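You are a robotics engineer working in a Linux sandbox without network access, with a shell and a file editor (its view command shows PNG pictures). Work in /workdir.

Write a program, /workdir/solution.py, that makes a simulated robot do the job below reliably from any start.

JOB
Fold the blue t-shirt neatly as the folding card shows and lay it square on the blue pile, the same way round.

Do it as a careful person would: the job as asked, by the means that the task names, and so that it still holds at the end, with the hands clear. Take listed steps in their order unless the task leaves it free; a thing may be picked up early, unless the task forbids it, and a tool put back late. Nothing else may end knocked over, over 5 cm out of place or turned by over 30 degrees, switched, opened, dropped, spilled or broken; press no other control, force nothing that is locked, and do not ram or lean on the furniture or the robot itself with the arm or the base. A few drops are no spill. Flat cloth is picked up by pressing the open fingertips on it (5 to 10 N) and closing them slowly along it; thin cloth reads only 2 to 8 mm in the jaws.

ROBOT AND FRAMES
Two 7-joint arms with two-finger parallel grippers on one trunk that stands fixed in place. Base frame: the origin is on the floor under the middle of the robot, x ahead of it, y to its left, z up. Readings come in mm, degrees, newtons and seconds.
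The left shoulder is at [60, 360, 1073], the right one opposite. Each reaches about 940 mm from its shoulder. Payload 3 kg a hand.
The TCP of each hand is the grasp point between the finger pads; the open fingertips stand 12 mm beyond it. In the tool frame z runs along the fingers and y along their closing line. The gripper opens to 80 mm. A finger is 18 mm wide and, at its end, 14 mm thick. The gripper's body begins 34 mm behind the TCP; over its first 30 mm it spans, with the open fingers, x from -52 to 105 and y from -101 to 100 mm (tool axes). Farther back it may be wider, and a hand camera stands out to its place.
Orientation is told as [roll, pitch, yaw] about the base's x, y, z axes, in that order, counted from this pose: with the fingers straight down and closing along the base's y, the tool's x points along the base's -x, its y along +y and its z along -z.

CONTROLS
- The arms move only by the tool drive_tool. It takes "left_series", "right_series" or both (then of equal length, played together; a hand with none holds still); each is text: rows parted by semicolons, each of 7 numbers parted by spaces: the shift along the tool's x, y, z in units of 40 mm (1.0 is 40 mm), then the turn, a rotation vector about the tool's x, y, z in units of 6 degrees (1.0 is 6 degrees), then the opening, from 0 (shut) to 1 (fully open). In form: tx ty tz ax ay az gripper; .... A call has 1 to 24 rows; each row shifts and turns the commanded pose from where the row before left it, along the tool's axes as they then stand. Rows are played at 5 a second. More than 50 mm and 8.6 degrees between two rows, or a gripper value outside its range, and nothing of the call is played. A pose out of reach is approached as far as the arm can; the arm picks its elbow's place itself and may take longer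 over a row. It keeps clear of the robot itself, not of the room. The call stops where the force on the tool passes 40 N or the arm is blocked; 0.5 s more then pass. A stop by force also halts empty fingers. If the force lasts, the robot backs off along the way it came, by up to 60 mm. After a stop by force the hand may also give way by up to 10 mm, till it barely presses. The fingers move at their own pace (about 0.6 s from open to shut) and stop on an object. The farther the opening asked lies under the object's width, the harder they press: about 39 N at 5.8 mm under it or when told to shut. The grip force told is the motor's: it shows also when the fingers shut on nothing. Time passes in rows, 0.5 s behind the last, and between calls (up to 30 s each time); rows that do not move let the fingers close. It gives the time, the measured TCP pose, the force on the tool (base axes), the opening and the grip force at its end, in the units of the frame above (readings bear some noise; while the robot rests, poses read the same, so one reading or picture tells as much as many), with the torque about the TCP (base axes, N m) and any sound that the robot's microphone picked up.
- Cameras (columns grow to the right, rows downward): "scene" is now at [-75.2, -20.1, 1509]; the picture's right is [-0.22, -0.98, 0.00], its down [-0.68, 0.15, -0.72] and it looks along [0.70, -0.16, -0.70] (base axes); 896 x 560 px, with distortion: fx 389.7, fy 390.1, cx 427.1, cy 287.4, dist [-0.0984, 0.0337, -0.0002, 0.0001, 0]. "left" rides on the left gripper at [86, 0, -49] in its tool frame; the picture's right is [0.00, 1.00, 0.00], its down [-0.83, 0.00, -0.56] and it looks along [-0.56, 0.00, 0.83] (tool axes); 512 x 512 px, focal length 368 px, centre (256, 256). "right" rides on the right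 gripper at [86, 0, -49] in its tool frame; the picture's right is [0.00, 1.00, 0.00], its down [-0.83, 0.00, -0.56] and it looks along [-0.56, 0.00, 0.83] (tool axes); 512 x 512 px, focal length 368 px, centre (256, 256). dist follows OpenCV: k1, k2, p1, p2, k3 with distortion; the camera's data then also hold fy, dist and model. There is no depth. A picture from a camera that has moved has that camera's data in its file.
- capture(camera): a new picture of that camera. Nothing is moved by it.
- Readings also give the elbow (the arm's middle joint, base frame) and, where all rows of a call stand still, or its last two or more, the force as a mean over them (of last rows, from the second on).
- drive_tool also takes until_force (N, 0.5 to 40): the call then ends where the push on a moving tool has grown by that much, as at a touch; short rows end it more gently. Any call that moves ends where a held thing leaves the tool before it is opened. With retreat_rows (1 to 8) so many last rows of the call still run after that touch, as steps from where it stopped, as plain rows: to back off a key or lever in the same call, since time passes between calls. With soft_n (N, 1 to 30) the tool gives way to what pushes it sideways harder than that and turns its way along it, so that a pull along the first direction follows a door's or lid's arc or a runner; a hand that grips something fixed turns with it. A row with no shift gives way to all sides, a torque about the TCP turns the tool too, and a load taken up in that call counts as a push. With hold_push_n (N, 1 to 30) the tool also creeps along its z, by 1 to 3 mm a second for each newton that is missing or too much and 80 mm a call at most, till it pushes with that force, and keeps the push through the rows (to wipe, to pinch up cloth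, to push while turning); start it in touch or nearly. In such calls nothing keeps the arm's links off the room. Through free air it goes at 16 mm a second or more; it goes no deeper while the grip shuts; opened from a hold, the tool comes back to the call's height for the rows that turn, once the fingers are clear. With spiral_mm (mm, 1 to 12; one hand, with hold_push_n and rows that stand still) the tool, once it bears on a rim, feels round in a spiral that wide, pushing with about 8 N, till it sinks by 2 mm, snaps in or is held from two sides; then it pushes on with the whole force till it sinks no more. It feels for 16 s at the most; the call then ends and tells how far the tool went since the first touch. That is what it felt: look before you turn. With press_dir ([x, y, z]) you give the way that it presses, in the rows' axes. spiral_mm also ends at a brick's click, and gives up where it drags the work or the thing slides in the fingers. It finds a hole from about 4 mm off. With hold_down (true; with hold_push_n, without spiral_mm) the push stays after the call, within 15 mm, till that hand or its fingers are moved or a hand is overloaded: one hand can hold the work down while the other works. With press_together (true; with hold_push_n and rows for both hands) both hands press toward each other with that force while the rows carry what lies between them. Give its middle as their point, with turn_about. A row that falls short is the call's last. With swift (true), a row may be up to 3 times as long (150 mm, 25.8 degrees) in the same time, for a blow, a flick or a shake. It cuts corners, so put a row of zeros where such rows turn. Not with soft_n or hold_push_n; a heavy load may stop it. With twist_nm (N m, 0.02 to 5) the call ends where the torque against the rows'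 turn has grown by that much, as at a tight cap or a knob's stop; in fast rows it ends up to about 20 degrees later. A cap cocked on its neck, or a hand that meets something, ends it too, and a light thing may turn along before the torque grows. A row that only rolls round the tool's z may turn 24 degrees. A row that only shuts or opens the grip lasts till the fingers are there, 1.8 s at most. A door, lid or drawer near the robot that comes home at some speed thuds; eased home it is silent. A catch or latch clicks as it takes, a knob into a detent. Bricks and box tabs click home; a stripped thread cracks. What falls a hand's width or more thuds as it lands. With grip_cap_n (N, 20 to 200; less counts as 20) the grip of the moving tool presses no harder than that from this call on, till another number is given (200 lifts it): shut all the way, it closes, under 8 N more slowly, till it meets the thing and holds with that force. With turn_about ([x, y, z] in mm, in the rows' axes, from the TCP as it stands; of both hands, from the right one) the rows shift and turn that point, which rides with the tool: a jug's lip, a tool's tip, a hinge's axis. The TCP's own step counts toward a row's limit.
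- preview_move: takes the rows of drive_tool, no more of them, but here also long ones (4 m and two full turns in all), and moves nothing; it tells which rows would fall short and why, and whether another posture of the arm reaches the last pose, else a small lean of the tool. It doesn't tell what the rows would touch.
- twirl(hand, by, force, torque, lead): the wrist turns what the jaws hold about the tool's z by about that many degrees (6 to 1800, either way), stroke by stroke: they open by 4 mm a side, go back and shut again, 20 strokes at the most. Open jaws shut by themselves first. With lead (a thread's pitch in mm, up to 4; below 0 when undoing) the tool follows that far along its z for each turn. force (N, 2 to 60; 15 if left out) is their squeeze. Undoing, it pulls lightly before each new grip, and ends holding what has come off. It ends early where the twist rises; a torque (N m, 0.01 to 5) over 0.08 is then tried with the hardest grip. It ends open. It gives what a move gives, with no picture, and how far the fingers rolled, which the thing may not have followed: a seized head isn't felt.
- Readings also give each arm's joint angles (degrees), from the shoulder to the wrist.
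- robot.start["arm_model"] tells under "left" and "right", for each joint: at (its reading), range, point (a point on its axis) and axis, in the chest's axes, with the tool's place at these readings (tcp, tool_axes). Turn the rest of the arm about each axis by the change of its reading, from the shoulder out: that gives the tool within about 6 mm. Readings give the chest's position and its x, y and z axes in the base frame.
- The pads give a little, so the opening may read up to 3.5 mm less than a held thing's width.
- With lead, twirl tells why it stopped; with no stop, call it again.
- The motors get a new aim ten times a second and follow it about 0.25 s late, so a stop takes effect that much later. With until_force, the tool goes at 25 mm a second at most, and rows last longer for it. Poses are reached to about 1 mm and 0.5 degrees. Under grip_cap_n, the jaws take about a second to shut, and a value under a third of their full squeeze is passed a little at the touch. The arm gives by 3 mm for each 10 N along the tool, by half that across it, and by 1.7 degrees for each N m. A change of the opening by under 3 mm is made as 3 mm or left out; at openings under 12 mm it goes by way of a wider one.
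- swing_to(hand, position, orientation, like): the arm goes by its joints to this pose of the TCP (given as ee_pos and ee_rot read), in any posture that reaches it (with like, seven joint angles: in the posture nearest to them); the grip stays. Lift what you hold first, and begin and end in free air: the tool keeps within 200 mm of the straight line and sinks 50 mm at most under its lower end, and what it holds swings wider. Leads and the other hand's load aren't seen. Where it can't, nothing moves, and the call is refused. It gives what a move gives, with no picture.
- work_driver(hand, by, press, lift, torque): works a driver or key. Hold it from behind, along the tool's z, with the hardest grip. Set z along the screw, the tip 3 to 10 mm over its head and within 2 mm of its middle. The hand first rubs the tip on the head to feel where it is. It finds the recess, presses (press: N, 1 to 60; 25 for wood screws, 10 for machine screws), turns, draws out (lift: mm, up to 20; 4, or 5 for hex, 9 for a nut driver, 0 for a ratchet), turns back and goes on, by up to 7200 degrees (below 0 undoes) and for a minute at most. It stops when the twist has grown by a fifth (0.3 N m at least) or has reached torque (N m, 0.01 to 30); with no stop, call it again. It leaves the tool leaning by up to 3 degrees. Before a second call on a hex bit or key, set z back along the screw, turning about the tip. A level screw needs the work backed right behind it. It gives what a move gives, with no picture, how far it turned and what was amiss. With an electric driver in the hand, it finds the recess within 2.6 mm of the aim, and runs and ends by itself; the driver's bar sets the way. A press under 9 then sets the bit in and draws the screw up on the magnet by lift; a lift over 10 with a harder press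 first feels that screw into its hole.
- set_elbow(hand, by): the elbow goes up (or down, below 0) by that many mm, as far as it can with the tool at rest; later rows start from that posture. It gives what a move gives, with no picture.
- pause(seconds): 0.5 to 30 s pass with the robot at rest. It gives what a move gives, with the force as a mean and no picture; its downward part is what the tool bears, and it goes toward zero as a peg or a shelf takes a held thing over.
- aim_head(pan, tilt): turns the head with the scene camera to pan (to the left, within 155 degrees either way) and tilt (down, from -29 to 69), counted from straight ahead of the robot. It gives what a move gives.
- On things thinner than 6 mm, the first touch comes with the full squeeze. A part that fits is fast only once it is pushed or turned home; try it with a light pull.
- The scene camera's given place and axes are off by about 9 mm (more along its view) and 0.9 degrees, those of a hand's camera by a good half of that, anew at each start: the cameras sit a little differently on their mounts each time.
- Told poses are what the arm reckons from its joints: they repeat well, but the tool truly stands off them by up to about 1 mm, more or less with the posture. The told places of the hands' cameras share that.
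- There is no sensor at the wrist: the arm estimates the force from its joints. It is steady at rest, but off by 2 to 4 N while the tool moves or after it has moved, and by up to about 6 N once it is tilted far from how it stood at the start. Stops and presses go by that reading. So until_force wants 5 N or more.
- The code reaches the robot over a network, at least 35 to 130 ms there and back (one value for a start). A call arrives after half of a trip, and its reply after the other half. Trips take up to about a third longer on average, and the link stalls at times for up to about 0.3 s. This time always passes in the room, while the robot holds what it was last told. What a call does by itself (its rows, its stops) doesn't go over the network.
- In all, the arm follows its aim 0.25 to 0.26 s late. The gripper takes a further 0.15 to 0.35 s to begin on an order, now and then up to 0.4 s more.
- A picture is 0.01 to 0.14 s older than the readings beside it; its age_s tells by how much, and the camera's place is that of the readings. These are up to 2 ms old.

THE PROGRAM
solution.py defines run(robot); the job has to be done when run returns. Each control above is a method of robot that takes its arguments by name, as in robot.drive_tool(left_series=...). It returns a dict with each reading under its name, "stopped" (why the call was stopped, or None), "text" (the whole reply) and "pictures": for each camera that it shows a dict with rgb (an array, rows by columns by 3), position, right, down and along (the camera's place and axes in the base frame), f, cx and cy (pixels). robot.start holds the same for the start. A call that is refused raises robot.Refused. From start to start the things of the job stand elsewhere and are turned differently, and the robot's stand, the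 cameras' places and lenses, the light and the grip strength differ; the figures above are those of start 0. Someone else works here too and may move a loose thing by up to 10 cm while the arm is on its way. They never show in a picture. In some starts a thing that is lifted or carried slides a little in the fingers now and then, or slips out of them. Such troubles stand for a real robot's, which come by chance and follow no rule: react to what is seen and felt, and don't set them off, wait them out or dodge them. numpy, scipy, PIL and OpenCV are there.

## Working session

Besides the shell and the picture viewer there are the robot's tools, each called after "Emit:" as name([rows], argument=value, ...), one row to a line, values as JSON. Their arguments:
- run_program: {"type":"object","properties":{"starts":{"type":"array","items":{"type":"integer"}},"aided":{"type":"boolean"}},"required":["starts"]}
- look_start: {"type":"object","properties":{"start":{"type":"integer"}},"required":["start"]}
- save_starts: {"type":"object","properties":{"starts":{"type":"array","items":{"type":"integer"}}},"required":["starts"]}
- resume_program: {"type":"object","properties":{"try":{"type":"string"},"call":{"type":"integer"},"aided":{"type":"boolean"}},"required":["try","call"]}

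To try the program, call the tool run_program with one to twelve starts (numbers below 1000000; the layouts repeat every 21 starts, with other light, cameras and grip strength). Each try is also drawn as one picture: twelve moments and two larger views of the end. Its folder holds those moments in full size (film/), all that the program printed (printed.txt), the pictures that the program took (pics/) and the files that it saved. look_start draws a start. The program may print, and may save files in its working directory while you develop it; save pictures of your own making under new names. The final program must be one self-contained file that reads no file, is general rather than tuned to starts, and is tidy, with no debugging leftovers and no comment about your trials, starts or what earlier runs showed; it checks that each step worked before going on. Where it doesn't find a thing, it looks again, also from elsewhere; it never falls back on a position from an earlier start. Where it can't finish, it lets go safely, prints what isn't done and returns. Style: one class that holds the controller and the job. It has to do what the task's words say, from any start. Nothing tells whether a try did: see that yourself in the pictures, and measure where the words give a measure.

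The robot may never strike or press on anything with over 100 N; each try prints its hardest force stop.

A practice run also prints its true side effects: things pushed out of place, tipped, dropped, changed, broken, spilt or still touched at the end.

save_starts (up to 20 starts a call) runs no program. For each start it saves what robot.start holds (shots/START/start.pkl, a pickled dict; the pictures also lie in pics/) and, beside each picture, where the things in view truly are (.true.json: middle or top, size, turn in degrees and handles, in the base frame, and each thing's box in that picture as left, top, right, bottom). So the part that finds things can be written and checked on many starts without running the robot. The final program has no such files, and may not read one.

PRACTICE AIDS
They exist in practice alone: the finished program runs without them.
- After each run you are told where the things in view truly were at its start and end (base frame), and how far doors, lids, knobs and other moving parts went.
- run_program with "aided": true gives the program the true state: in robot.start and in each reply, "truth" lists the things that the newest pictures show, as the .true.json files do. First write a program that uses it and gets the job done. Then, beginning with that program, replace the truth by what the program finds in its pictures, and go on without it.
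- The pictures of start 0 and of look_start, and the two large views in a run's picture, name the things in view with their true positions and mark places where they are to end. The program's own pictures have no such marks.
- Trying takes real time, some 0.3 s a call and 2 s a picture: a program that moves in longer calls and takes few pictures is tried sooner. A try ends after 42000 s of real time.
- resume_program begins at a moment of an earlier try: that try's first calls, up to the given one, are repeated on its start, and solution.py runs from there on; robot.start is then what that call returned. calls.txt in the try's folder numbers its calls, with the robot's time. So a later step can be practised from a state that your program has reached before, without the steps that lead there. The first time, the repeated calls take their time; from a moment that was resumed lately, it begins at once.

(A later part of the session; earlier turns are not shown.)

```bash
cd /workdir; wc -l dev/final.py; diff dev/final.py solution.py && echo same
```

```text
942 dev/final.py
same
```

```bash
cd /workdir; sed -n 1,330p dev/final.py
```

```text
"""Fold the blue t-shirt as the card shows and lay it square on the blue pile.

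Base frame, millimetres and degrees; azimuths count from straight ahead toward
the left. Only a strip along the table's front edge is within reach of both
hands, so the shirt is worked on lying along that edge, hem to the left and
collar to the right, and the pile is slid over to receive it and then slid back.

A pose is (position, tool axes), a waypoint is (position, tool axes, opening),
and a box is (middle, azimuth, length, width).
"""
from contextlib import suppress

import cv2
import numpy as np
from scipy.interpolate import CubicHermiteSpline
from scipy.optimize import least_squares
from scipy.spatial.transform import Rotation

HANDS = ("left", "right")
SIDE = {"left": 1, "right": -1}
UP = np.array([0.0, 0.0, 1.0])

# The robot
FINGERS_DOWN = np.diag([-1.0, 1.0, -1.0])
FINGERTIP = 12.0
HALF_FINGER = 9.0
HALF_OPENING = 40.0
CAMERA_IN_TOOL = np.array([86.0, 0.0, -49.0])
CAMERA_AXIS = np.array([-0.5617, 0.0, 0.8274])
SHOULDER = np.array([60.0, 360.0, 1073.0])
WRIST_BACK, WRIST_ASIDE, WRIST_REACH = 207.0, 88.0, 708.0
ELBOW_UP = [0, 20, 0, 90, 0, 80, 0]

# The work
USUAL_TABLE = 740.0     # only where to begin feeling for the top
HEM_TO_CUFF = 545.0     # the side of the shirt, held straight
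COLLAR_TO_FOLD = 368.0  # length of the folded shirt
WIDE_PINCH = 0.8        # an opening that gathers all layers
TWIST = 10.0            # inward turn of each hand, against a hanging shirt's splaying
SLIDE_FORCE = 14.0      # newtons on the pile's top
ON_FOLD = {"left": 69.0, "right": -83.0}  # each hand's place from a fold's middle, as close together as the arms allow


class ShirtFolder:
    """The controller and the job. A step that does not work out raises RuntimeError."""

    def __init__(self, robot):
        self.robot = robot
        self.state = dict(robot.start)
        self.aim = {h: self.measured(h) for h in HANDS}
        self.opening = {h: 1.0 for h in HANDS}
        self.mount = {h: np.zeros(6) for h in HANDS}
        self.table = USUAL_TABLE
        self.edge = None       # x of the table's front edge
        self.overview = None   # the head's picture
        self.heap = None       # outline of the crumpled shirt
        self.pile = None       # box of the pile as it stands
        self.home = None       # box of the pile before it is slid
        self.pile_face = None  # z of the pile's top as seen
        self.pile_top = None   # z of the bare pile's top as felt
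        self.grasp = None      # each hand's axes, seen from a fold that both hold

    def work(self):
        steps = (("find the shirt and the pile", self.get_ready),
                 ("spread the shirt face down and fold one side in", self.spread_and_fold),
                 ("fold the other side in", self.fold_far_side),
                 ("bring the hem to the collar", self.fold_hem),
                 ("bring the pile within reach", self.fetch_pile),
                 ("lay the shirt square on the pile", self.lay_on_pile))
        laid = all(self.attempt(step, ", ".join(name for name, _ in steps[index:]))
                   for index, (_, step) in enumerate(steps))
        if self.home is not None and self.attempt(self.return_pile, "put the pile back in its place") and laid:
            self.attempt(self.finish, "leave the shirt smooth on the pile")

    def attempt(self, step, undone, again=True):
        """Do a step, once more if it broke off with the shirt in hand; else let go and tell what is left undone."""
        try:
            step()
            return True
        except (RuntimeError, ValueError, IndexError, cv2.error, self.robot.Refused) as trouble:
            in_hand = 0 in self.opening.values()
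            self.withdraw()
            if in_hand and again:
                return self.attempt(step, undone, again=False)
            print(f"Not done: {undone} ({trouble}).")
            return False

    # ------------------------------------------------------------ geometry

    @staticmethod
    def heading(azimuth):
        a = np.radians(azimuth)
        return np.array([np.cos(a), np.sin(a), 0.0])

    @staticmethod
    def azimuth(v):
        return float(np.degrees(np.arctan2(v[1], v[0])))

    def frame(self, azimuth):
        """Rows: the level direction of that azimuth, and the one to its left."""
        return np.array([self.heading(azimuth)[:2], self.heading(azimuth + 90)[:2]])

    def attitude(self, yaw, lean=0.0, toward=0.0):
        """Fingers down, turned by yaw, then leant toward an azimuth."""
        tilt = Rotation.from_rotvec(lean * self.heading(toward - 90), degrees=True)
        return (tilt * Rotation.from_euler("z", yaw, degrees=True)).as_matrix() @ FINGERS_DOWN

    def at(self, xy, height):
        return np.array([xy[0], xy[1], self.table + height])

    @staticmethod
    def overreach(hand, position, axes):
        """By how much the wrist would be too far from the shoulder."""
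        arm = position - WRIST_BACK * axes[:, 2] - SHOULDER * [1, SIDE[hand], 1]
        along = arm @ axes[:, 2]
        aside = np.sqrt(arm @ arm - along ** 2) - WRIST_ASIDE
        return np.hypot(along, aside) - WRIST_REACH

    def within_reach(self, hand, position, axes, toward=None, most=80, spare=0.0):
        """The axes, leant no further toward an azimuth (outward if None) than the reach calls for."""
        if toward is None:
            toward = self.azimuth(position - SHOULDER * [1, SIDE[hand], 1])
        degree = Rotation.from_rotvec(self.heading(toward - 90), degrees=True).as_matrix()
        for _ in range(most):
            miss = self.overreach(hand, position, axes)
            if miss <= -spare or self.overreach(hand, position, degree @ axes) > miss:
                break
            axes = degree @ axes
        return axes

    def pose(self, hand, position, yaw, lean, toward=None, spare=5.0):
        """A pose that leans toward an azimuth (outward if None) by that much, or by more if the reach needs it."""
        if toward is None:
            toward = self.azimuth(position - SHOULDER * [1, SIDE[hand], 1])
        axes = self.attitude(yaw, lean, toward)
        return position, self.within_reach(hand, position, axes, toward, int(80 - lean), spare)

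    def level_grip(self, hand, xy, height, yaw, toward, lean=0, roll=0):
        """Fingertips at xy and that height over the table, leant toward an azimuth as far as the reach needs."""
        rolled = Rotation.from_rotvec(roll * self.heading(toward), degrees=True).as_matrix()
        axes = rolled @ self.attitude(yaw, lean, toward)
        axes = self.within_reach(hand, self.at(xy, 20), axes, toward, most=int(21 - lean))
        fingers = axes[:, 2]
        return self.at(xy, height + HALF_FINGER * abs(fingers @ self.heading(toward))) - FINGERTIP * fingers, axes

    # -------------------------------------------------------------- motion

    def measured(self, hand):
        turn = Rotation.from_euler("xyz", self.state[hand + "_ee_rot"], degrees=True)
        return np.array(self.state[hand + "_ee_pos"], float), turn.as_matrix() @ FINGERS_DOWN

    def width(self, hand):
        return self.state[hand + "_grip_width"]

    def caught(self, hand):
        """How thick the cloth in the jaws would be without the squeeze."""
        return self.width(hand) + self.state[hand + "_grip_force"] / 45

    def miss(self, rows, index):
        """How far the hands stand from a row, a degree counting as two millimetres."""
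        def off(now, row):
            twist = np.degrees(Rotation.from_matrix(now[1].T @ row[1]).magnitude())
            return max(np.linalg.norm(now[0] - row[0]), 2 * twist)
        return max(off(self.measured(h), rows[h][index]) for h in rows)

    def send(self, rows, **options):
        """One call through rows of waypoints, counted from where the hands truly are."""
        for hand, waypoints in rows.items():
            position, axes = self.measured(hand)
            text = []
            for to, to_axes, opening in waypoints:
                shift = axes.T @ (to - position)
                turn = Rotation.from_matrix(axes.T @ to_axes).as_rotvec(degrees=True)
                if np.linalg.norm(shift) > 49.5 or np.linalg.norm(turn) > 8.5:
                    options["swift"] = True
                text.append(" ".join(f"{v:.4f}" for v in (*shift / 40, *turn / 6, opening)))
                position, axes = to, to_axes
            options[hand + "_series"] = "; ".join(text)
            self.aim[hand], self.opening[hand] = (position, axes), opening
        self.state.update(self.robot.drive_tool(**options))

    def play(self, rows, **options):
        """Drive through the rows, going on behind one that falls a little short.

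        With options the hands may end elsewhere, as at a touch; they then stay there.
        """
        count, first = len(next(iter(rows.values()))), 0
        while first < count:
            last = min(first + 24, count)
            self.send({h: r[first:last] for h, r in rows.items()}, **options)
            if options and (self.state["stopped"] or last == count):
                self.aim.update({h: self.measured(h) for h in rows})
                return
            if self.miss(rows, last - 1) > 12:
                last = 1 + min(range(first, last), key=lambda i: self.miss(rows, i))
                if self.state["stopped"] or self.miss(rows, last - 1) > 45:
                    self.aim.update({h: self.measured(h) for h in rows})
                    raise RuntimeError(f"a move was cut short: {self.state['stopped'] or 'out of reach'}")
            first = last

    def leg(self, start, goal, step, turn):
        """Rows, none longer than step and turn, that take the hands straight from one waypoint to the next."""
        for count in range(1, 200):
            rows, fine = {}, True
            for h, (position, axes, opening) in goal.items():
                spin = Rotation.from_matrix(start[h][1].T @ axes).as_rotvec()
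                rows[h] = []
                last = start[h]
                for t in np.arange(1, count + 1) / count:
                    p = start[h][0] + (position - start[h][0]) * t
                    a = self.within_reach(h, p, start[h][1] @ Rotation.from_rotvec(spin * t).as_matrix(), spare=-8)
                    fine &= np.linalg.norm(p - last[0]) <= step
                    fine &= np.degrees(Rotation.from_matrix(last[1].T @ a).magnitude()) <= turn
                    last = p, a, opening
                    rows[h].append(last)
            if fine:
                return rows
        raise RuntimeError("a move could not be planned")

    def move(self, step=120.0, turn=22.0, **ways):
        """Take the hands together through their waypoints; what a waypoint leaves out stays as it is."""
        options = {k: ways.pop(k) for k in list(ways) if k not in HANDS}
        ways = {h: w if isinstance(w, list) else [w] for h, w in ways.items()}
        rows = {h: [(*self.aim[h], self.opening[h])] for h in ways}
        for i in range(max(map(len, ways.values()))):
            now = {h: rows[h][-1] for h in ways}
            points = {h: (*way[min(i, len(way) - 1)], None, None, None) for h, way in ways.items()}
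            goal = {h: [old if new is None else np.asarray(new, float) for old, new in zip(now[h], points[h])]
                    for h in ways}
            for h, more in self.leg(now, goal, step, turn).items():
                rows[h] += more
        self.play({h: r[1:] for h, r in rows.items()}, **options)

    def carry(self, poses, **pace):
        """Carry the shirt through poses of both hands, and check that they still hold it."""
        self.move(**{h: [pose[h] for pose in poses] for h in HANDS}, **pace)
        if min(self.width(h) for h in HANDS) <= 1.0:
            raise RuntimeError("the shirt slipped out of the fingers")

    def relax(self, hand):
        """Bring an elbow that has wandered aside back up."""
        if abs(self.state[hand + "_joint angles"][2]) > 24:
            with suppress(self.robot.Refused):
                self.state.update(self.robot.swing_to(hand=hand, position=list(self.state[hand + "_ee_pos"]),
                                                      orientation=list(self.state[hand + "_ee_rot"]), like=ELBOW_UP))
                self.aim[hand] = self.measured(hand)

    def pinch(self, grips, opening, least, force=6, rows=1, step=120):
        """Press the open fingertips on the cloth and close them along it; open again if too little is caught."""
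        self.move(step=step, **{h: [(p + 40 * UP, axes, opening), (p + 8 * UP,), (p,)]
                                for h, (p, axes) in grips.items()})
        self.play({h: [(*self.aim[h], opening)] * 2 for h in grips}, hold_push_n=force)
        closing = np.linspace(opening, 0, rows + 1)[1:]
        self.play({h: [(*self.aim[h], gap) for gap in closing] for h in grips}, hold_push_n=force)
        if self.state["stopped"] or any(self.width(h) > 14 for h in grips):
            self.play({h: [(*self.aim[h], 0)] for h in grips}, hold_push_n=force)
        self.play({h: [(self.aim[h][0] + 5 * UP, self.aim[h][1], 0)] * 2 for h in grips}, grip_cap_n=20)
        if all(least < self.caught(h) < 15 for h in grips):
            return True
        self.play({h: [(*self.aim[h], opening)] for h in grips}, grip_cap_n=200)
        self.move(step=45, **{h: (self.aim[h][0] + 36 * UP,) for h in grips})
        return False

    def let_go(self, opening, outward=0.0, sweep=0.0):
        """Open, stroke the edge that stood in the jaws flat toward an azimuth, and rise."""
        self.play({h: [(*self.aim[h], opening)] for h in HANDS}, grip_cap_n=200)
        way = [share * sweep * self.heading(outward) + rise * UP
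               for share, rise in ((0.5, 0), (1, 2), (1.3, 24), (1.3, 70), (1.3, 115))]
        self.move(step=49, **{h: [(self.aim[h][0] + shift,) for shift in way] for h in HANDS})

    def park(self):
        self.move(**{h: ((400, 620 * SIDE[h], 1100), self.attitude(0), 1.0) for h in HANDS})

    def part_hands(self):
        self.move(step=80, left=(self.aim["left"][0] + (-20, 160, 90),), right=(self.aim["right"][0] + (0, -160, 90),))
        self.move(left=((500, 450, 1100), self.attitude(-80)),
                  right=(self.aim["right"][0] + (60, -120, 60), self.attitude(45)))
        self.relax("right")

    def clear_pile(self):
        self.move(left=((500, 450, 1100), self.attitude(-80)),
                  right=(self.at(self.pile[0] - (30, 100), 300), self.attitude(90)))
        self.relax("right")

    def withdraw(self):
        """Set down what the hands hold, open them and raise them clear."""
        self.aim = {h: self.measured(h) for h in HANDS}
        held = {h: self.aim[h][0] for h in HANDS if self.opening[h] == 0}
        with suppress(RuntimeError, self.robot.Refused):
            if held:
                x, _, z = np.min(list(held.values()), axis=0)
                shift = np.array([np.clip(x, self.edge + 60, self.edge + 200) - x, 0, 0])
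                drop = max(z - self.table - 70, 0) * UP
                self.move(step=45, turn=8, until_force=15,
                          **{h: [(p + shift,), (p + shift - drop,)] for h, p in held.items()})
        with suppress(RuntimeError, self.robot.Refused):
            self.play({h: [(*self.aim[h], max(self.opening[h], 0.65))] for h in HANDS}, grip_cap_n=200)
            self.move(step=45, **{h: (self.at(p, max(p[2] - self.table, 200)),) for h, (p, _) in self.aim.items()})
            if held:
                self.part_hands()

    # -------------------------------------------------------------- vision

    @staticmethod
    def shifted(picture, mount):
        """The picture with its camera moved and turned in its own axes."""
        axes = np.array([picture["right"], picture["down"], picture["along"]], float)
        right, down, along = Rotation.from_rotvec(mount[3:], degrees=True).as_matrix() @ axes
        return {**picture, "position": picture["position"] + mount[:3] @ axes,
                "right": right, "down": down, "along": along}

    @staticmethod
    def project(picture, points):
        d = np.asarray(points, float) - picture["position"]
        depth = np.maximum(d @ picture["along"], 1e-3)
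        x = np.clip(d @ picture["right"] / depth, -2, 2)
        y = np.clip(d @ picture["down"] / depth, -2, 2)
        k1, k2, p1, p2, k3 = picture.get("dist", np.zeros(5))
        r2 = x * x + y * y
        radial = 1 + r2 * (k1 + r2 * (k2 + r2 * k3))
        u = x * radial + 2 * p1 * x * y + p2 * (r2 + 2 * x * x)
        v = y * radial + 2 * p2 * x * y + p1 * (r2 + 2 * y * y)
        return np.stack([picture["cx"] + picture["f"] * u,
                         picture["cy"] + picture.get("fy", picture["f"]) * v], -1).astype(np.float32)

    def look(self, camera):
        """A new picture, with its mount corrected and the part that fingers hide marked."""
        picture = self.robot.capture(camera=camera)["pictures"][camera]
        picture = self.shifted(picture, self.mount.get(camera, np.zeros(6)))
        free = np.ones(picture["rgb"].shape[:2], np.uint8)
```

```bash
cd /workdir; sed -n 330,660p dev/final.py
```

```text
        free = np.ones(picture["rgb"].shape[:2], np.uint8)
        if camera in HANDS:
            position, axes = self.measured(camera)
            gap = self.width(camera) / 2
            for sign in (1, -1):
                finger = [(x, sign * y, z) for x in (-14, 13) for y in (gap - 5, gap + 30) for z in (-30, 14)]
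                corners = self.project(picture, position + np.array(finger) @ axes.T)
                cv2.fillConvexPoly(free, cv2.convexHull(corners.astype(np.int32)), 0)
        picture["free"] = free
        return picture

    def camera_pose(self, hand, target, distance, axes):
        """The tool pose whose camera looks at the target from that distance."""
        for _ in range(30):
            position = target - axes @ (distance * CAMERA_AXIS + CAMERA_IN_TOOL)
            axes = self.within_reach(hand, position, axes, most=2, spare=10)
        return position, axes

    @staticmethod
    def blue(picture):
        """Above 0 where the picture shows blue cloth, whatever the colour cast."""
        colour = cv2.GaussianBlur(picture["rgb"].astype(np.float32), (0, 0), 0.8)
        tone = (colour[..., 2] - colour[..., 0]) / (colour[..., 2] + colour[..., 0] + 25)
        light = picture["rgb"].sum(2, dtype=np.float32)
        ground = np.percentile(tone[light > np.percentile(light, 70)], 15)
        rich = tone[(tone > ground + 0.15) & (light > 100)]
        return tone - ground - (0.45 * (np.median(rich) - ground) if len(rich) > 300 else 0.2)

    @staticmethod
    def brightness(picture):
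        return np.log(picture["rgb"].sum(2, dtype=np.float32) + 30)

    @staticmethod
    def grid(centre, half, cell=1.0):
        """Points of a level plane; rows run along x, columns along y."""
        x = centre[0] + np.arange(-half[0], half[0], cell)
        y = centre[1] + np.arange(-half[1], half[1], cell)
        return np.stack([*np.meshgrid(x, y, indexing="ij"), np.full((len(x), len(y)), centre[2])], -1)

    def outlines(self, pictures, centre, half, cell=1.0, least=15000):
        """Outlines of the blue things in a level plane, largest first, each spot judged from the steepest view."""
        plane = self.grid(centre, half, cell)
        best = np.zeros(plane.shape[:2], np.float32)
        mask = np.zeros(plane.shape[:2], np.uint8)
        for picture in pictures:
            pixels = self.project(picture, plane)
            ray = picture["position"] - plane
            steep = ray[..., 2] / np.linalg.norm(ray, axis=-1)
            steep *= cv2.remap(picture["free"], pixels, None, cv2.INTER_NEAREST)
            shown = cv2.remap(self.blue(picture), pixels, None, cv2.INTER_LINEAR, borderMode=cv2.BORDER_REPLICATE)
            mask = np.where(steep > best, shown > 0, mask).astype(np.uint8)
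            best = np.maximum(best, steep)
        mask = cv2.morphologyEx(mask, cv2.MORPH_OPEN, np.ones((3, 3), np.uint8))
        found = cv2.findContours(mask, cv2.RETR_EXTERNAL, cv2.CHAIN_APPROX_NONE)[0]
        found = sorted(found, key=cv2.contourArea, reverse=True)
        return [plane[c[:, 0, 1], c[:, 0, 0], :2] for c in found if cv2.contourArea(c) * cell ** 2 > least]

    @staticmethod
    def middle(outline):
        m = cv2.moments(outline.astype(np.float32))
        return np.array([m["m10"], m["m01"]]) / m["m00"]

    def farthest(self, outline, azimuth):
        reach = outline @ self.heading(azimuth)[:2]
        return outline[reach > reach.max() - 1.5].mean(0)

    def box(self, outline):
        """The smallest box round an outline, its length running away from the robot."""
        turn = (cv2.minAreaRect(outline.astype(np.float32))[2] + 45) % 90 - 45
        local = outline @ self.frame(turn).T
        return (local.max(0) + local.min(0)) / 2 @ self.frame(turn), turn, *np.ptp(local, axis=0)

    def squareness(self, outline):
        return cv2.contourArea(outline.astype(np.float32)) / np.prod(self.box(outline)[2:])

    @staticmethod
    def profile(outline, sign, step=5.0):
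        """Points along the near (-1) or far (1) side of an outline, from right to left."""
        y = np.arange(outline[:, 1].min() + step, outline[:, 1].max() - step, step)
        return np.array([(sign * (sign * outline[abs(outline[:, 1] - v) <= 3, 0]).max(), v) for v in y])

    @staticmethod
    def line(points):
        """The first coordinate where the second is 0, and the slope, of the line that most points lie on."""
        x, y = np.transpose(points)
        return least_squares(lambda k: k[0] + k[1] * y - x, np.polyfit(y, x, 1)[::-1], loss="cauchy", f_scale=3).x

    def track(self, pictures, centre):
        """Pixels of the same bits of cloth in all pictures, NaN where one is not seen."""
        half, patch, search = 170, 14, 34
        plane = self.grid(centre, (half, half))
        maps = [self.project(p, plane) for p in pictures]
        views = []
        for picture, pixels in zip(pictures, maps):
            grey = cv2.GaussianBlur(cv2.remap(self.brightness(picture), pixels, None, cv2.INTER_LINEAR), (0, 0), 0.9)
            grey -= cv2.GaussianBlur(grey, (0, 0), 4)
            views.append(grey / np.sqrt(cv2.GaussianBlur(grey * grey, (0, 0), 5) + 1e-5))
        cloth = cv2.remap(self.blue(pictures[0]), maps[0], None, cv2.INTER_LINEAR) > 0
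        edge = patch + search
        tracks = []
        for i in range(edge, 2 * half - edge, 8):
            for j in range(edge, 2 * half - edge, 8):
                if not cloth[i - 8:i + 9, j - 8:j + 9].all():
                    continue
                sample = views[0][i - patch:i + patch + 1, j - patch:j + patch + 1]
                seen = [maps[0][i, j]]
                for view, pixels in zip(views[1:], maps[1:]):
                    spot = self.match(view[i - edge:i + edge + 1, j - edge:j + edge + 1], sample)
                    if spot is None:
                        seen.append((np.nan, np.nan))
                    else:
                        (a, b), (da, db) = np.divmod(spot + (i - search, j - search), 1)
                        cell = pixels[int(a):int(a) + 2, int(b):int(b) + 2]
                        seen.append(np.einsum("a,b,abk->k", (1 - da, da), (1 - db, db), cell))
                tracks.append(seen)
        tracks = np.array(tracks, float).reshape(-1, len(pictures), 2)
        return tracks[np.isfinite(tracks[..., 0]).sum(1) >= min(3, len(pictures))]

    @staticmethod
    def match(area, sample):
        """Where the sample lies in the area, if that is beyond doubt."""
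        s = cv2.matchTemplate(area, sample, cv2.TM_CCOEFF_NORMED)
        a, b = np.unravel_index(s.argmax(), s.shape)
        if not (0 < a < len(s) - 1 and 0 < b < len(s) - 1) or s[a, b] < 0.45:
            return None
        best = s[a, b]
        da = (s[a + 1, b] - s[a - 1, b]) / (2 * (2 * best - s[a + 1, b] - s[a - 1, b]) + 1e-9)
        db = (s[a, b + 1] - s[a, b - 1]) / (2 * (2 * best - s[a, b + 1] - s[a, b - 1]) + 1e-9)
        s[max(a - 3, 0):a + 4, max(b - 3, 0):b + 4] = 0
        return np.array([a + da, b + db]) if s.max() < 0.8 * best else None

    @staticmethod
    def triangulate(pictures, tracks):
        """The points that the tracks show, and by how many pixels each sight misses its point."""
        seen = np.isfinite(tracks[..., 0])
        origins = np.array([p["position"] for p in pictures])
        rays = np.stack([np.c_[(np.nan_to_num(tracks[:, k]) - (p["cx"], p["cy"])) / p["f"], np.ones(len(tracks))]
                         @ np.array([p["right"], p["down"], p["along"]]) for k, p in enumerate(pictures)], 1)
        rays /= np.linalg.norm(rays, axis=2, keepdims=True)
        across = (np.eye(3) - rays[..., :, None] * rays[..., None, :]) * seen[..., None, None]
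        points = np.linalg.solve(across.sum(1), np.einsum("nkij,kj->ni", across, origins)[..., None])[..., 0]
        sight = points[:, None] - origins
        miss = np.einsum("nkij,nkj->nki", across, sight) / np.linalg.norm(sight, axis=2, keepdims=True)
        return points, miss[seen] * pictures[0]["f"]

    def fit_mount(self, pictures, centre):
        """The shift of a hand camera on its mount that makes its pictures agree."""
        tracks = self.track(pictures, centre)
        if len(tracks) < 20:
            return None

        def misses(mount):
            miss = self.triangulate([self.shifted(p, mount) for p in pictures], tracks)[1]
            soft = miss / (1 + (miss ** 2).sum(1, keepdims=True)) ** 0.4
            return np.r_[soft.ravel() / 0.7, mount / (5, 5, 5, 0.5, 0.5, 0.5)]

        return least_squares(misses, np.zeros(6)).x

    # ------------------------------------------------------ finding things

    def get_ready(self):
        for aside in (150, 120, 90):
            self.survey()
            if self.calibrate() and self.find_front_edge() and self.feel_table(aside):
                return
        raise RuntimeError("the shirt and the table could not be made out from near")

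    def survey(self):
        """Find the shirt and the pile roughly, from the head, turning it if need be."""
        self.park()
        for pan in (None, -15, -35, 5):
            if pan is not None:
                self.state.update(self.robot.aim_head(pan=pan, tilt=45))
            self.overview = self.look("scene")
            things = self.outlines([self.overview], self.at((750, -200), 20), (400, 950), 3.0, 25000)
            if len(things) >= 2:
                pile = max(things, key=self.squareness)
                self.pile = self.box(pile)
                self.heap = next(thing for thing in things if thing is not pile)
                return
        raise RuntimeError("the shirt and the pile were not both found")

    def calibrate(self):
        """Look at the shirt from several sides to learn how the hand cameras sit."""
        middle = self.middle(self.heap)
        spots = {h: self.at(middle + (-25, 170 * SIDE[h] + 20), 25) for h in HANDS}
        pictures = {h: [] for h in HANDS}
        for yaw, lean, distance, ahead in ((0, -22, 270, 0), (-60, 0, 250, 0), (0, 10, 330, 0),
                                           (0, -10, 220, -50), (70, 0, 270, -20)):
            axes = self.attitude(yaw, lean)
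            self.move(**{h: [self.camera_pose(h, spots[h] + (ahead, 0, 0), distance, axes), ()] for h in HANDS})
            for h in HANDS:
                pictures[h].append(self.look(h))
        for h in HANDS:
            mount = self.fit_mount(pictures[h], spots[h])
            if mount is None:
                return False
            self.mount[h] += mount
        return True

    def find_front_edge(self):
        """Outline the heap from near, and find the table's edge: the strongest straight step from dark to light."""
        y = self.middle(self.heap)[1]
        near = self.heap[:, 0].min()
        spots = {h: self.at((near, y + 190 * SIDE[h]), 0) for h in HANDS}
        self.move(**{h: [self.camera_pose(h, spots[h], 380, self.attitude(0, -30)), ()] for h in HANDS})
        pictures = [self.look(h) for h in HANDS]
        things = self.outlines([*pictures, self.overview], self.at((near + 130, y), 12), (220, 340))
        if not things:
            return False
        self.heap = things[0]
        edges = []
        for picture, spot in zip(pictures, spots.values()):
            plane = self.grid(spot - (90, 0, 0), (130, 150))
            pixels = self.project(picture, plane)
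            light = cv2.GaussianBlur(cv2.remap(self.brightness(picture), pixels, None, cv2.INTER_LINEAR), (9, 3), 0)
            cloth = cv2.remap(self.blue(picture), pixels, None, cv2.INTER_LINEAR) > 0
            rise = (light[6:] - light[:-6]) * (cv2.dilate(cloth.astype(np.uint8), np.ones((13, 5)))[3:-3] == 0)
            edges.append(plane[3 + np.percentile(rise, 40, axis=1).argmax(), 0, 0])
        if np.ptp(edges) >= 30:
            return False
        self.edge = np.mean(edges)
        return True

    def feel_table(self, aside):
        """Touch the table that far to the left of the heap to learn its height; False if nothing is there."""
        spot = (self.edge + 90, self.heap[:, 1].max() + aside)
        self.move(left=[(self.at(spot, 160), self.attitude(0)), (self.at(spot, 36),)])
        self.move(left=(self.at(spot, -11),), step=1, turn=8, until_force=6)
        felt = bool(self.state["stopped"])
        if felt:
            self.table = self.measured("left")[0][2] - FINGERTIP
        self.move(left=(self.at(spot, 160),))
        return felt

    def find_tip(self, hand, xy, height, azimuth):
        """The tip of cloth that points toward an azimuth near a spot; NaN if there is none."""
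        things = self.outlines([self.look(hand)], self.at(xy, height), (45, 45), least=500)
        return self.farthest(things[0], azimuth) if things else np.full(2, np.nan)

    def find_side(self):
        """The topmost hem corner, the tip of the cuff on the same side, and how the heap is turned; or None."""
        near = self.profile(self.heap, -1)
        near = near[near[:, 1] < near[-1, 1] - 110]
        notch = np.argmax(near[4:, 0] - near[:-4, 0])
        turn = -np.degrees(np.arctan(self.line(near[notch + 6:])[1]))
        rough = self.farthest(self.heap[self.heap[:, 1] > near[-1, 1]], turn + 12), near[notch] + (0, 8)
        poses = (self.camera_pose("left", self.at(rough[0] - (25, 10), 10), 230, self.attitude(-70, 12, 70)),
                 self.camera_pose("right", self.at(rough[1] + (10, -10), 10), 230, self.attitude(0, -25)))
        self.move(**{h: [pose, ()] for h, pose in zip(HANDS, poses)})
        tips = self.find_tip("left", rough[0], 15, turn + 12), self.find_tip("right", rough[1], 10, turn + 135)
        return (*tips, turn) if np.abs(np.subtract(tips, rough)).max() < 40 else None

    def view_shirt(self, height, spots, least, most):
        """The shirt's outline at a height, seen from over two spots in y; its extents must lie within the limits."""
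        axes = self.attitude(0, -8)
        right, left = self.pile[0][1] + self.pile[3] / 2 + 25, 480
        centre = self.at((self.edge + 220, (right + left) / 2), height)
        for ahead, aside in ((30, 0), (80, 40), (0, -40)):
            eyes = [self.at((self.edge + ahead, y + aside), 440) for y in spots]
            self.move(**{h: [(eye - axes @ CAMERA_IN_TOOL, axes, 1.0), ()] for h, eye in zip(HANDS, eyes)})
            for h in HANDS:
                self.relax(h)
            things = self.outlines([self.look(h) for h in HANDS], centre, (320, (left - right) / 2))
            if things and (least < np.ptp(things[0], axis=0)).all() and (np.ptp(things[0], axis=0) < most).all():
                return things[0]
        raise RuntimeError("the shirt does not lie as the last step should have left it")

    def find_pile(self):
        """Look straight down on the pile, anew if it is not where it was expected; give its outline."""
        axes = self.attitude(90, 22, -90)
        for _ in range(4):
            pictures = []
            for back in (85, 15):
                eye = self.at(self.pile[0] - (back, 20), 475)
                self.move(right=[(eye - axes @ CAMERA_IN_TOOL, axes, 1.0), ()])
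                pictures.insert(0, self.look("right"))
            centre = self.at(self.pile[0], 40)
            tracks = self.track(pictures, centre)
            if len(tracks) > 3:
                centre[2] = np.median(self.triangulate(pictures, tracks)[0][:, 2])
            self.pile_face = centre[2]
            things = self.outlines(pictures[:1], centre, (270, 220), least=50000)
            if not things:
                self.survey()
                continue
            self.pile = self.box(things[0])
            if np.linalg.norm(self.pile[0] - centre[:2]) < 35:
                return things[0]
        raise RuntimeError("the pile was not found")

    # --------------------------- spread face down; sides and sleeves in

    def spread_and_fold(self):
        self.take_side()
        self.spread()
        self.fold_near_side()

    def take_side(self):
        """Pinch the hem corner and the cuff that belong to one side of the shirt."""
        opening = 0.38
        for deeper in (0, 0, 2, 4, 4):
            side = self.find_side()
            if side is not None:
                corner, cuff, turn = side
                out, left = self.frame(turn)
                for yaw in turn + np.arange(-105, -50, 5):
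                    hem = self.level_grip("left", corner - (8 + deeper) * out - 22 * left, 8, yaw, yaw)
                    if self.overreach("left", *hem) < 1:
                        break
                sleeve = self.level_grip("right", cuff + (9 + deeper) * out - 24 * left, 3.5, turn - 15, turn - 15)
                grips = {"left": hem, "right": sleeve}
                self.move(**{h: [(p + 40 * UP, axes, opening), ()] for h, (p, axes) in grips.items()})
                moved = np.linalg.norm(self.find_tip("right", cuff, 10, turn + 135) - cuff)
                if moved < 15 and self.pinch(grips, opening, 2.3):
                    return
                self.move(**{h: (self.aim[h][0] + 120 * UP,) for h in HANDS})
            self.survey()
            self.find_front_edge()
        raise RuntimeError("the hem corner and the cuff could not be picked up")

    def side_pose(self, x, height, lean, skew=0.0):
        """The cuff at that x and height, the hem corner farther out by the skew."""
        span = np.sqrt(HEM_TO_CUFF ** 2 - skew ** 2)
        y = 290 - 0.2 * min(height, 540)
        return {"left": self.pose("left", self.at((x + skew, y), height), -90, lean, 0, spare=10),
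                "right": self.pose("right", self.at((x, y - span), height), 90, lean, 0, spare=10)}

    def spread(self):
        """Lift the shirt by its side and lay it face down, from the far side toward the robot."""
        spine = max(self.edge + 165, 725)
```

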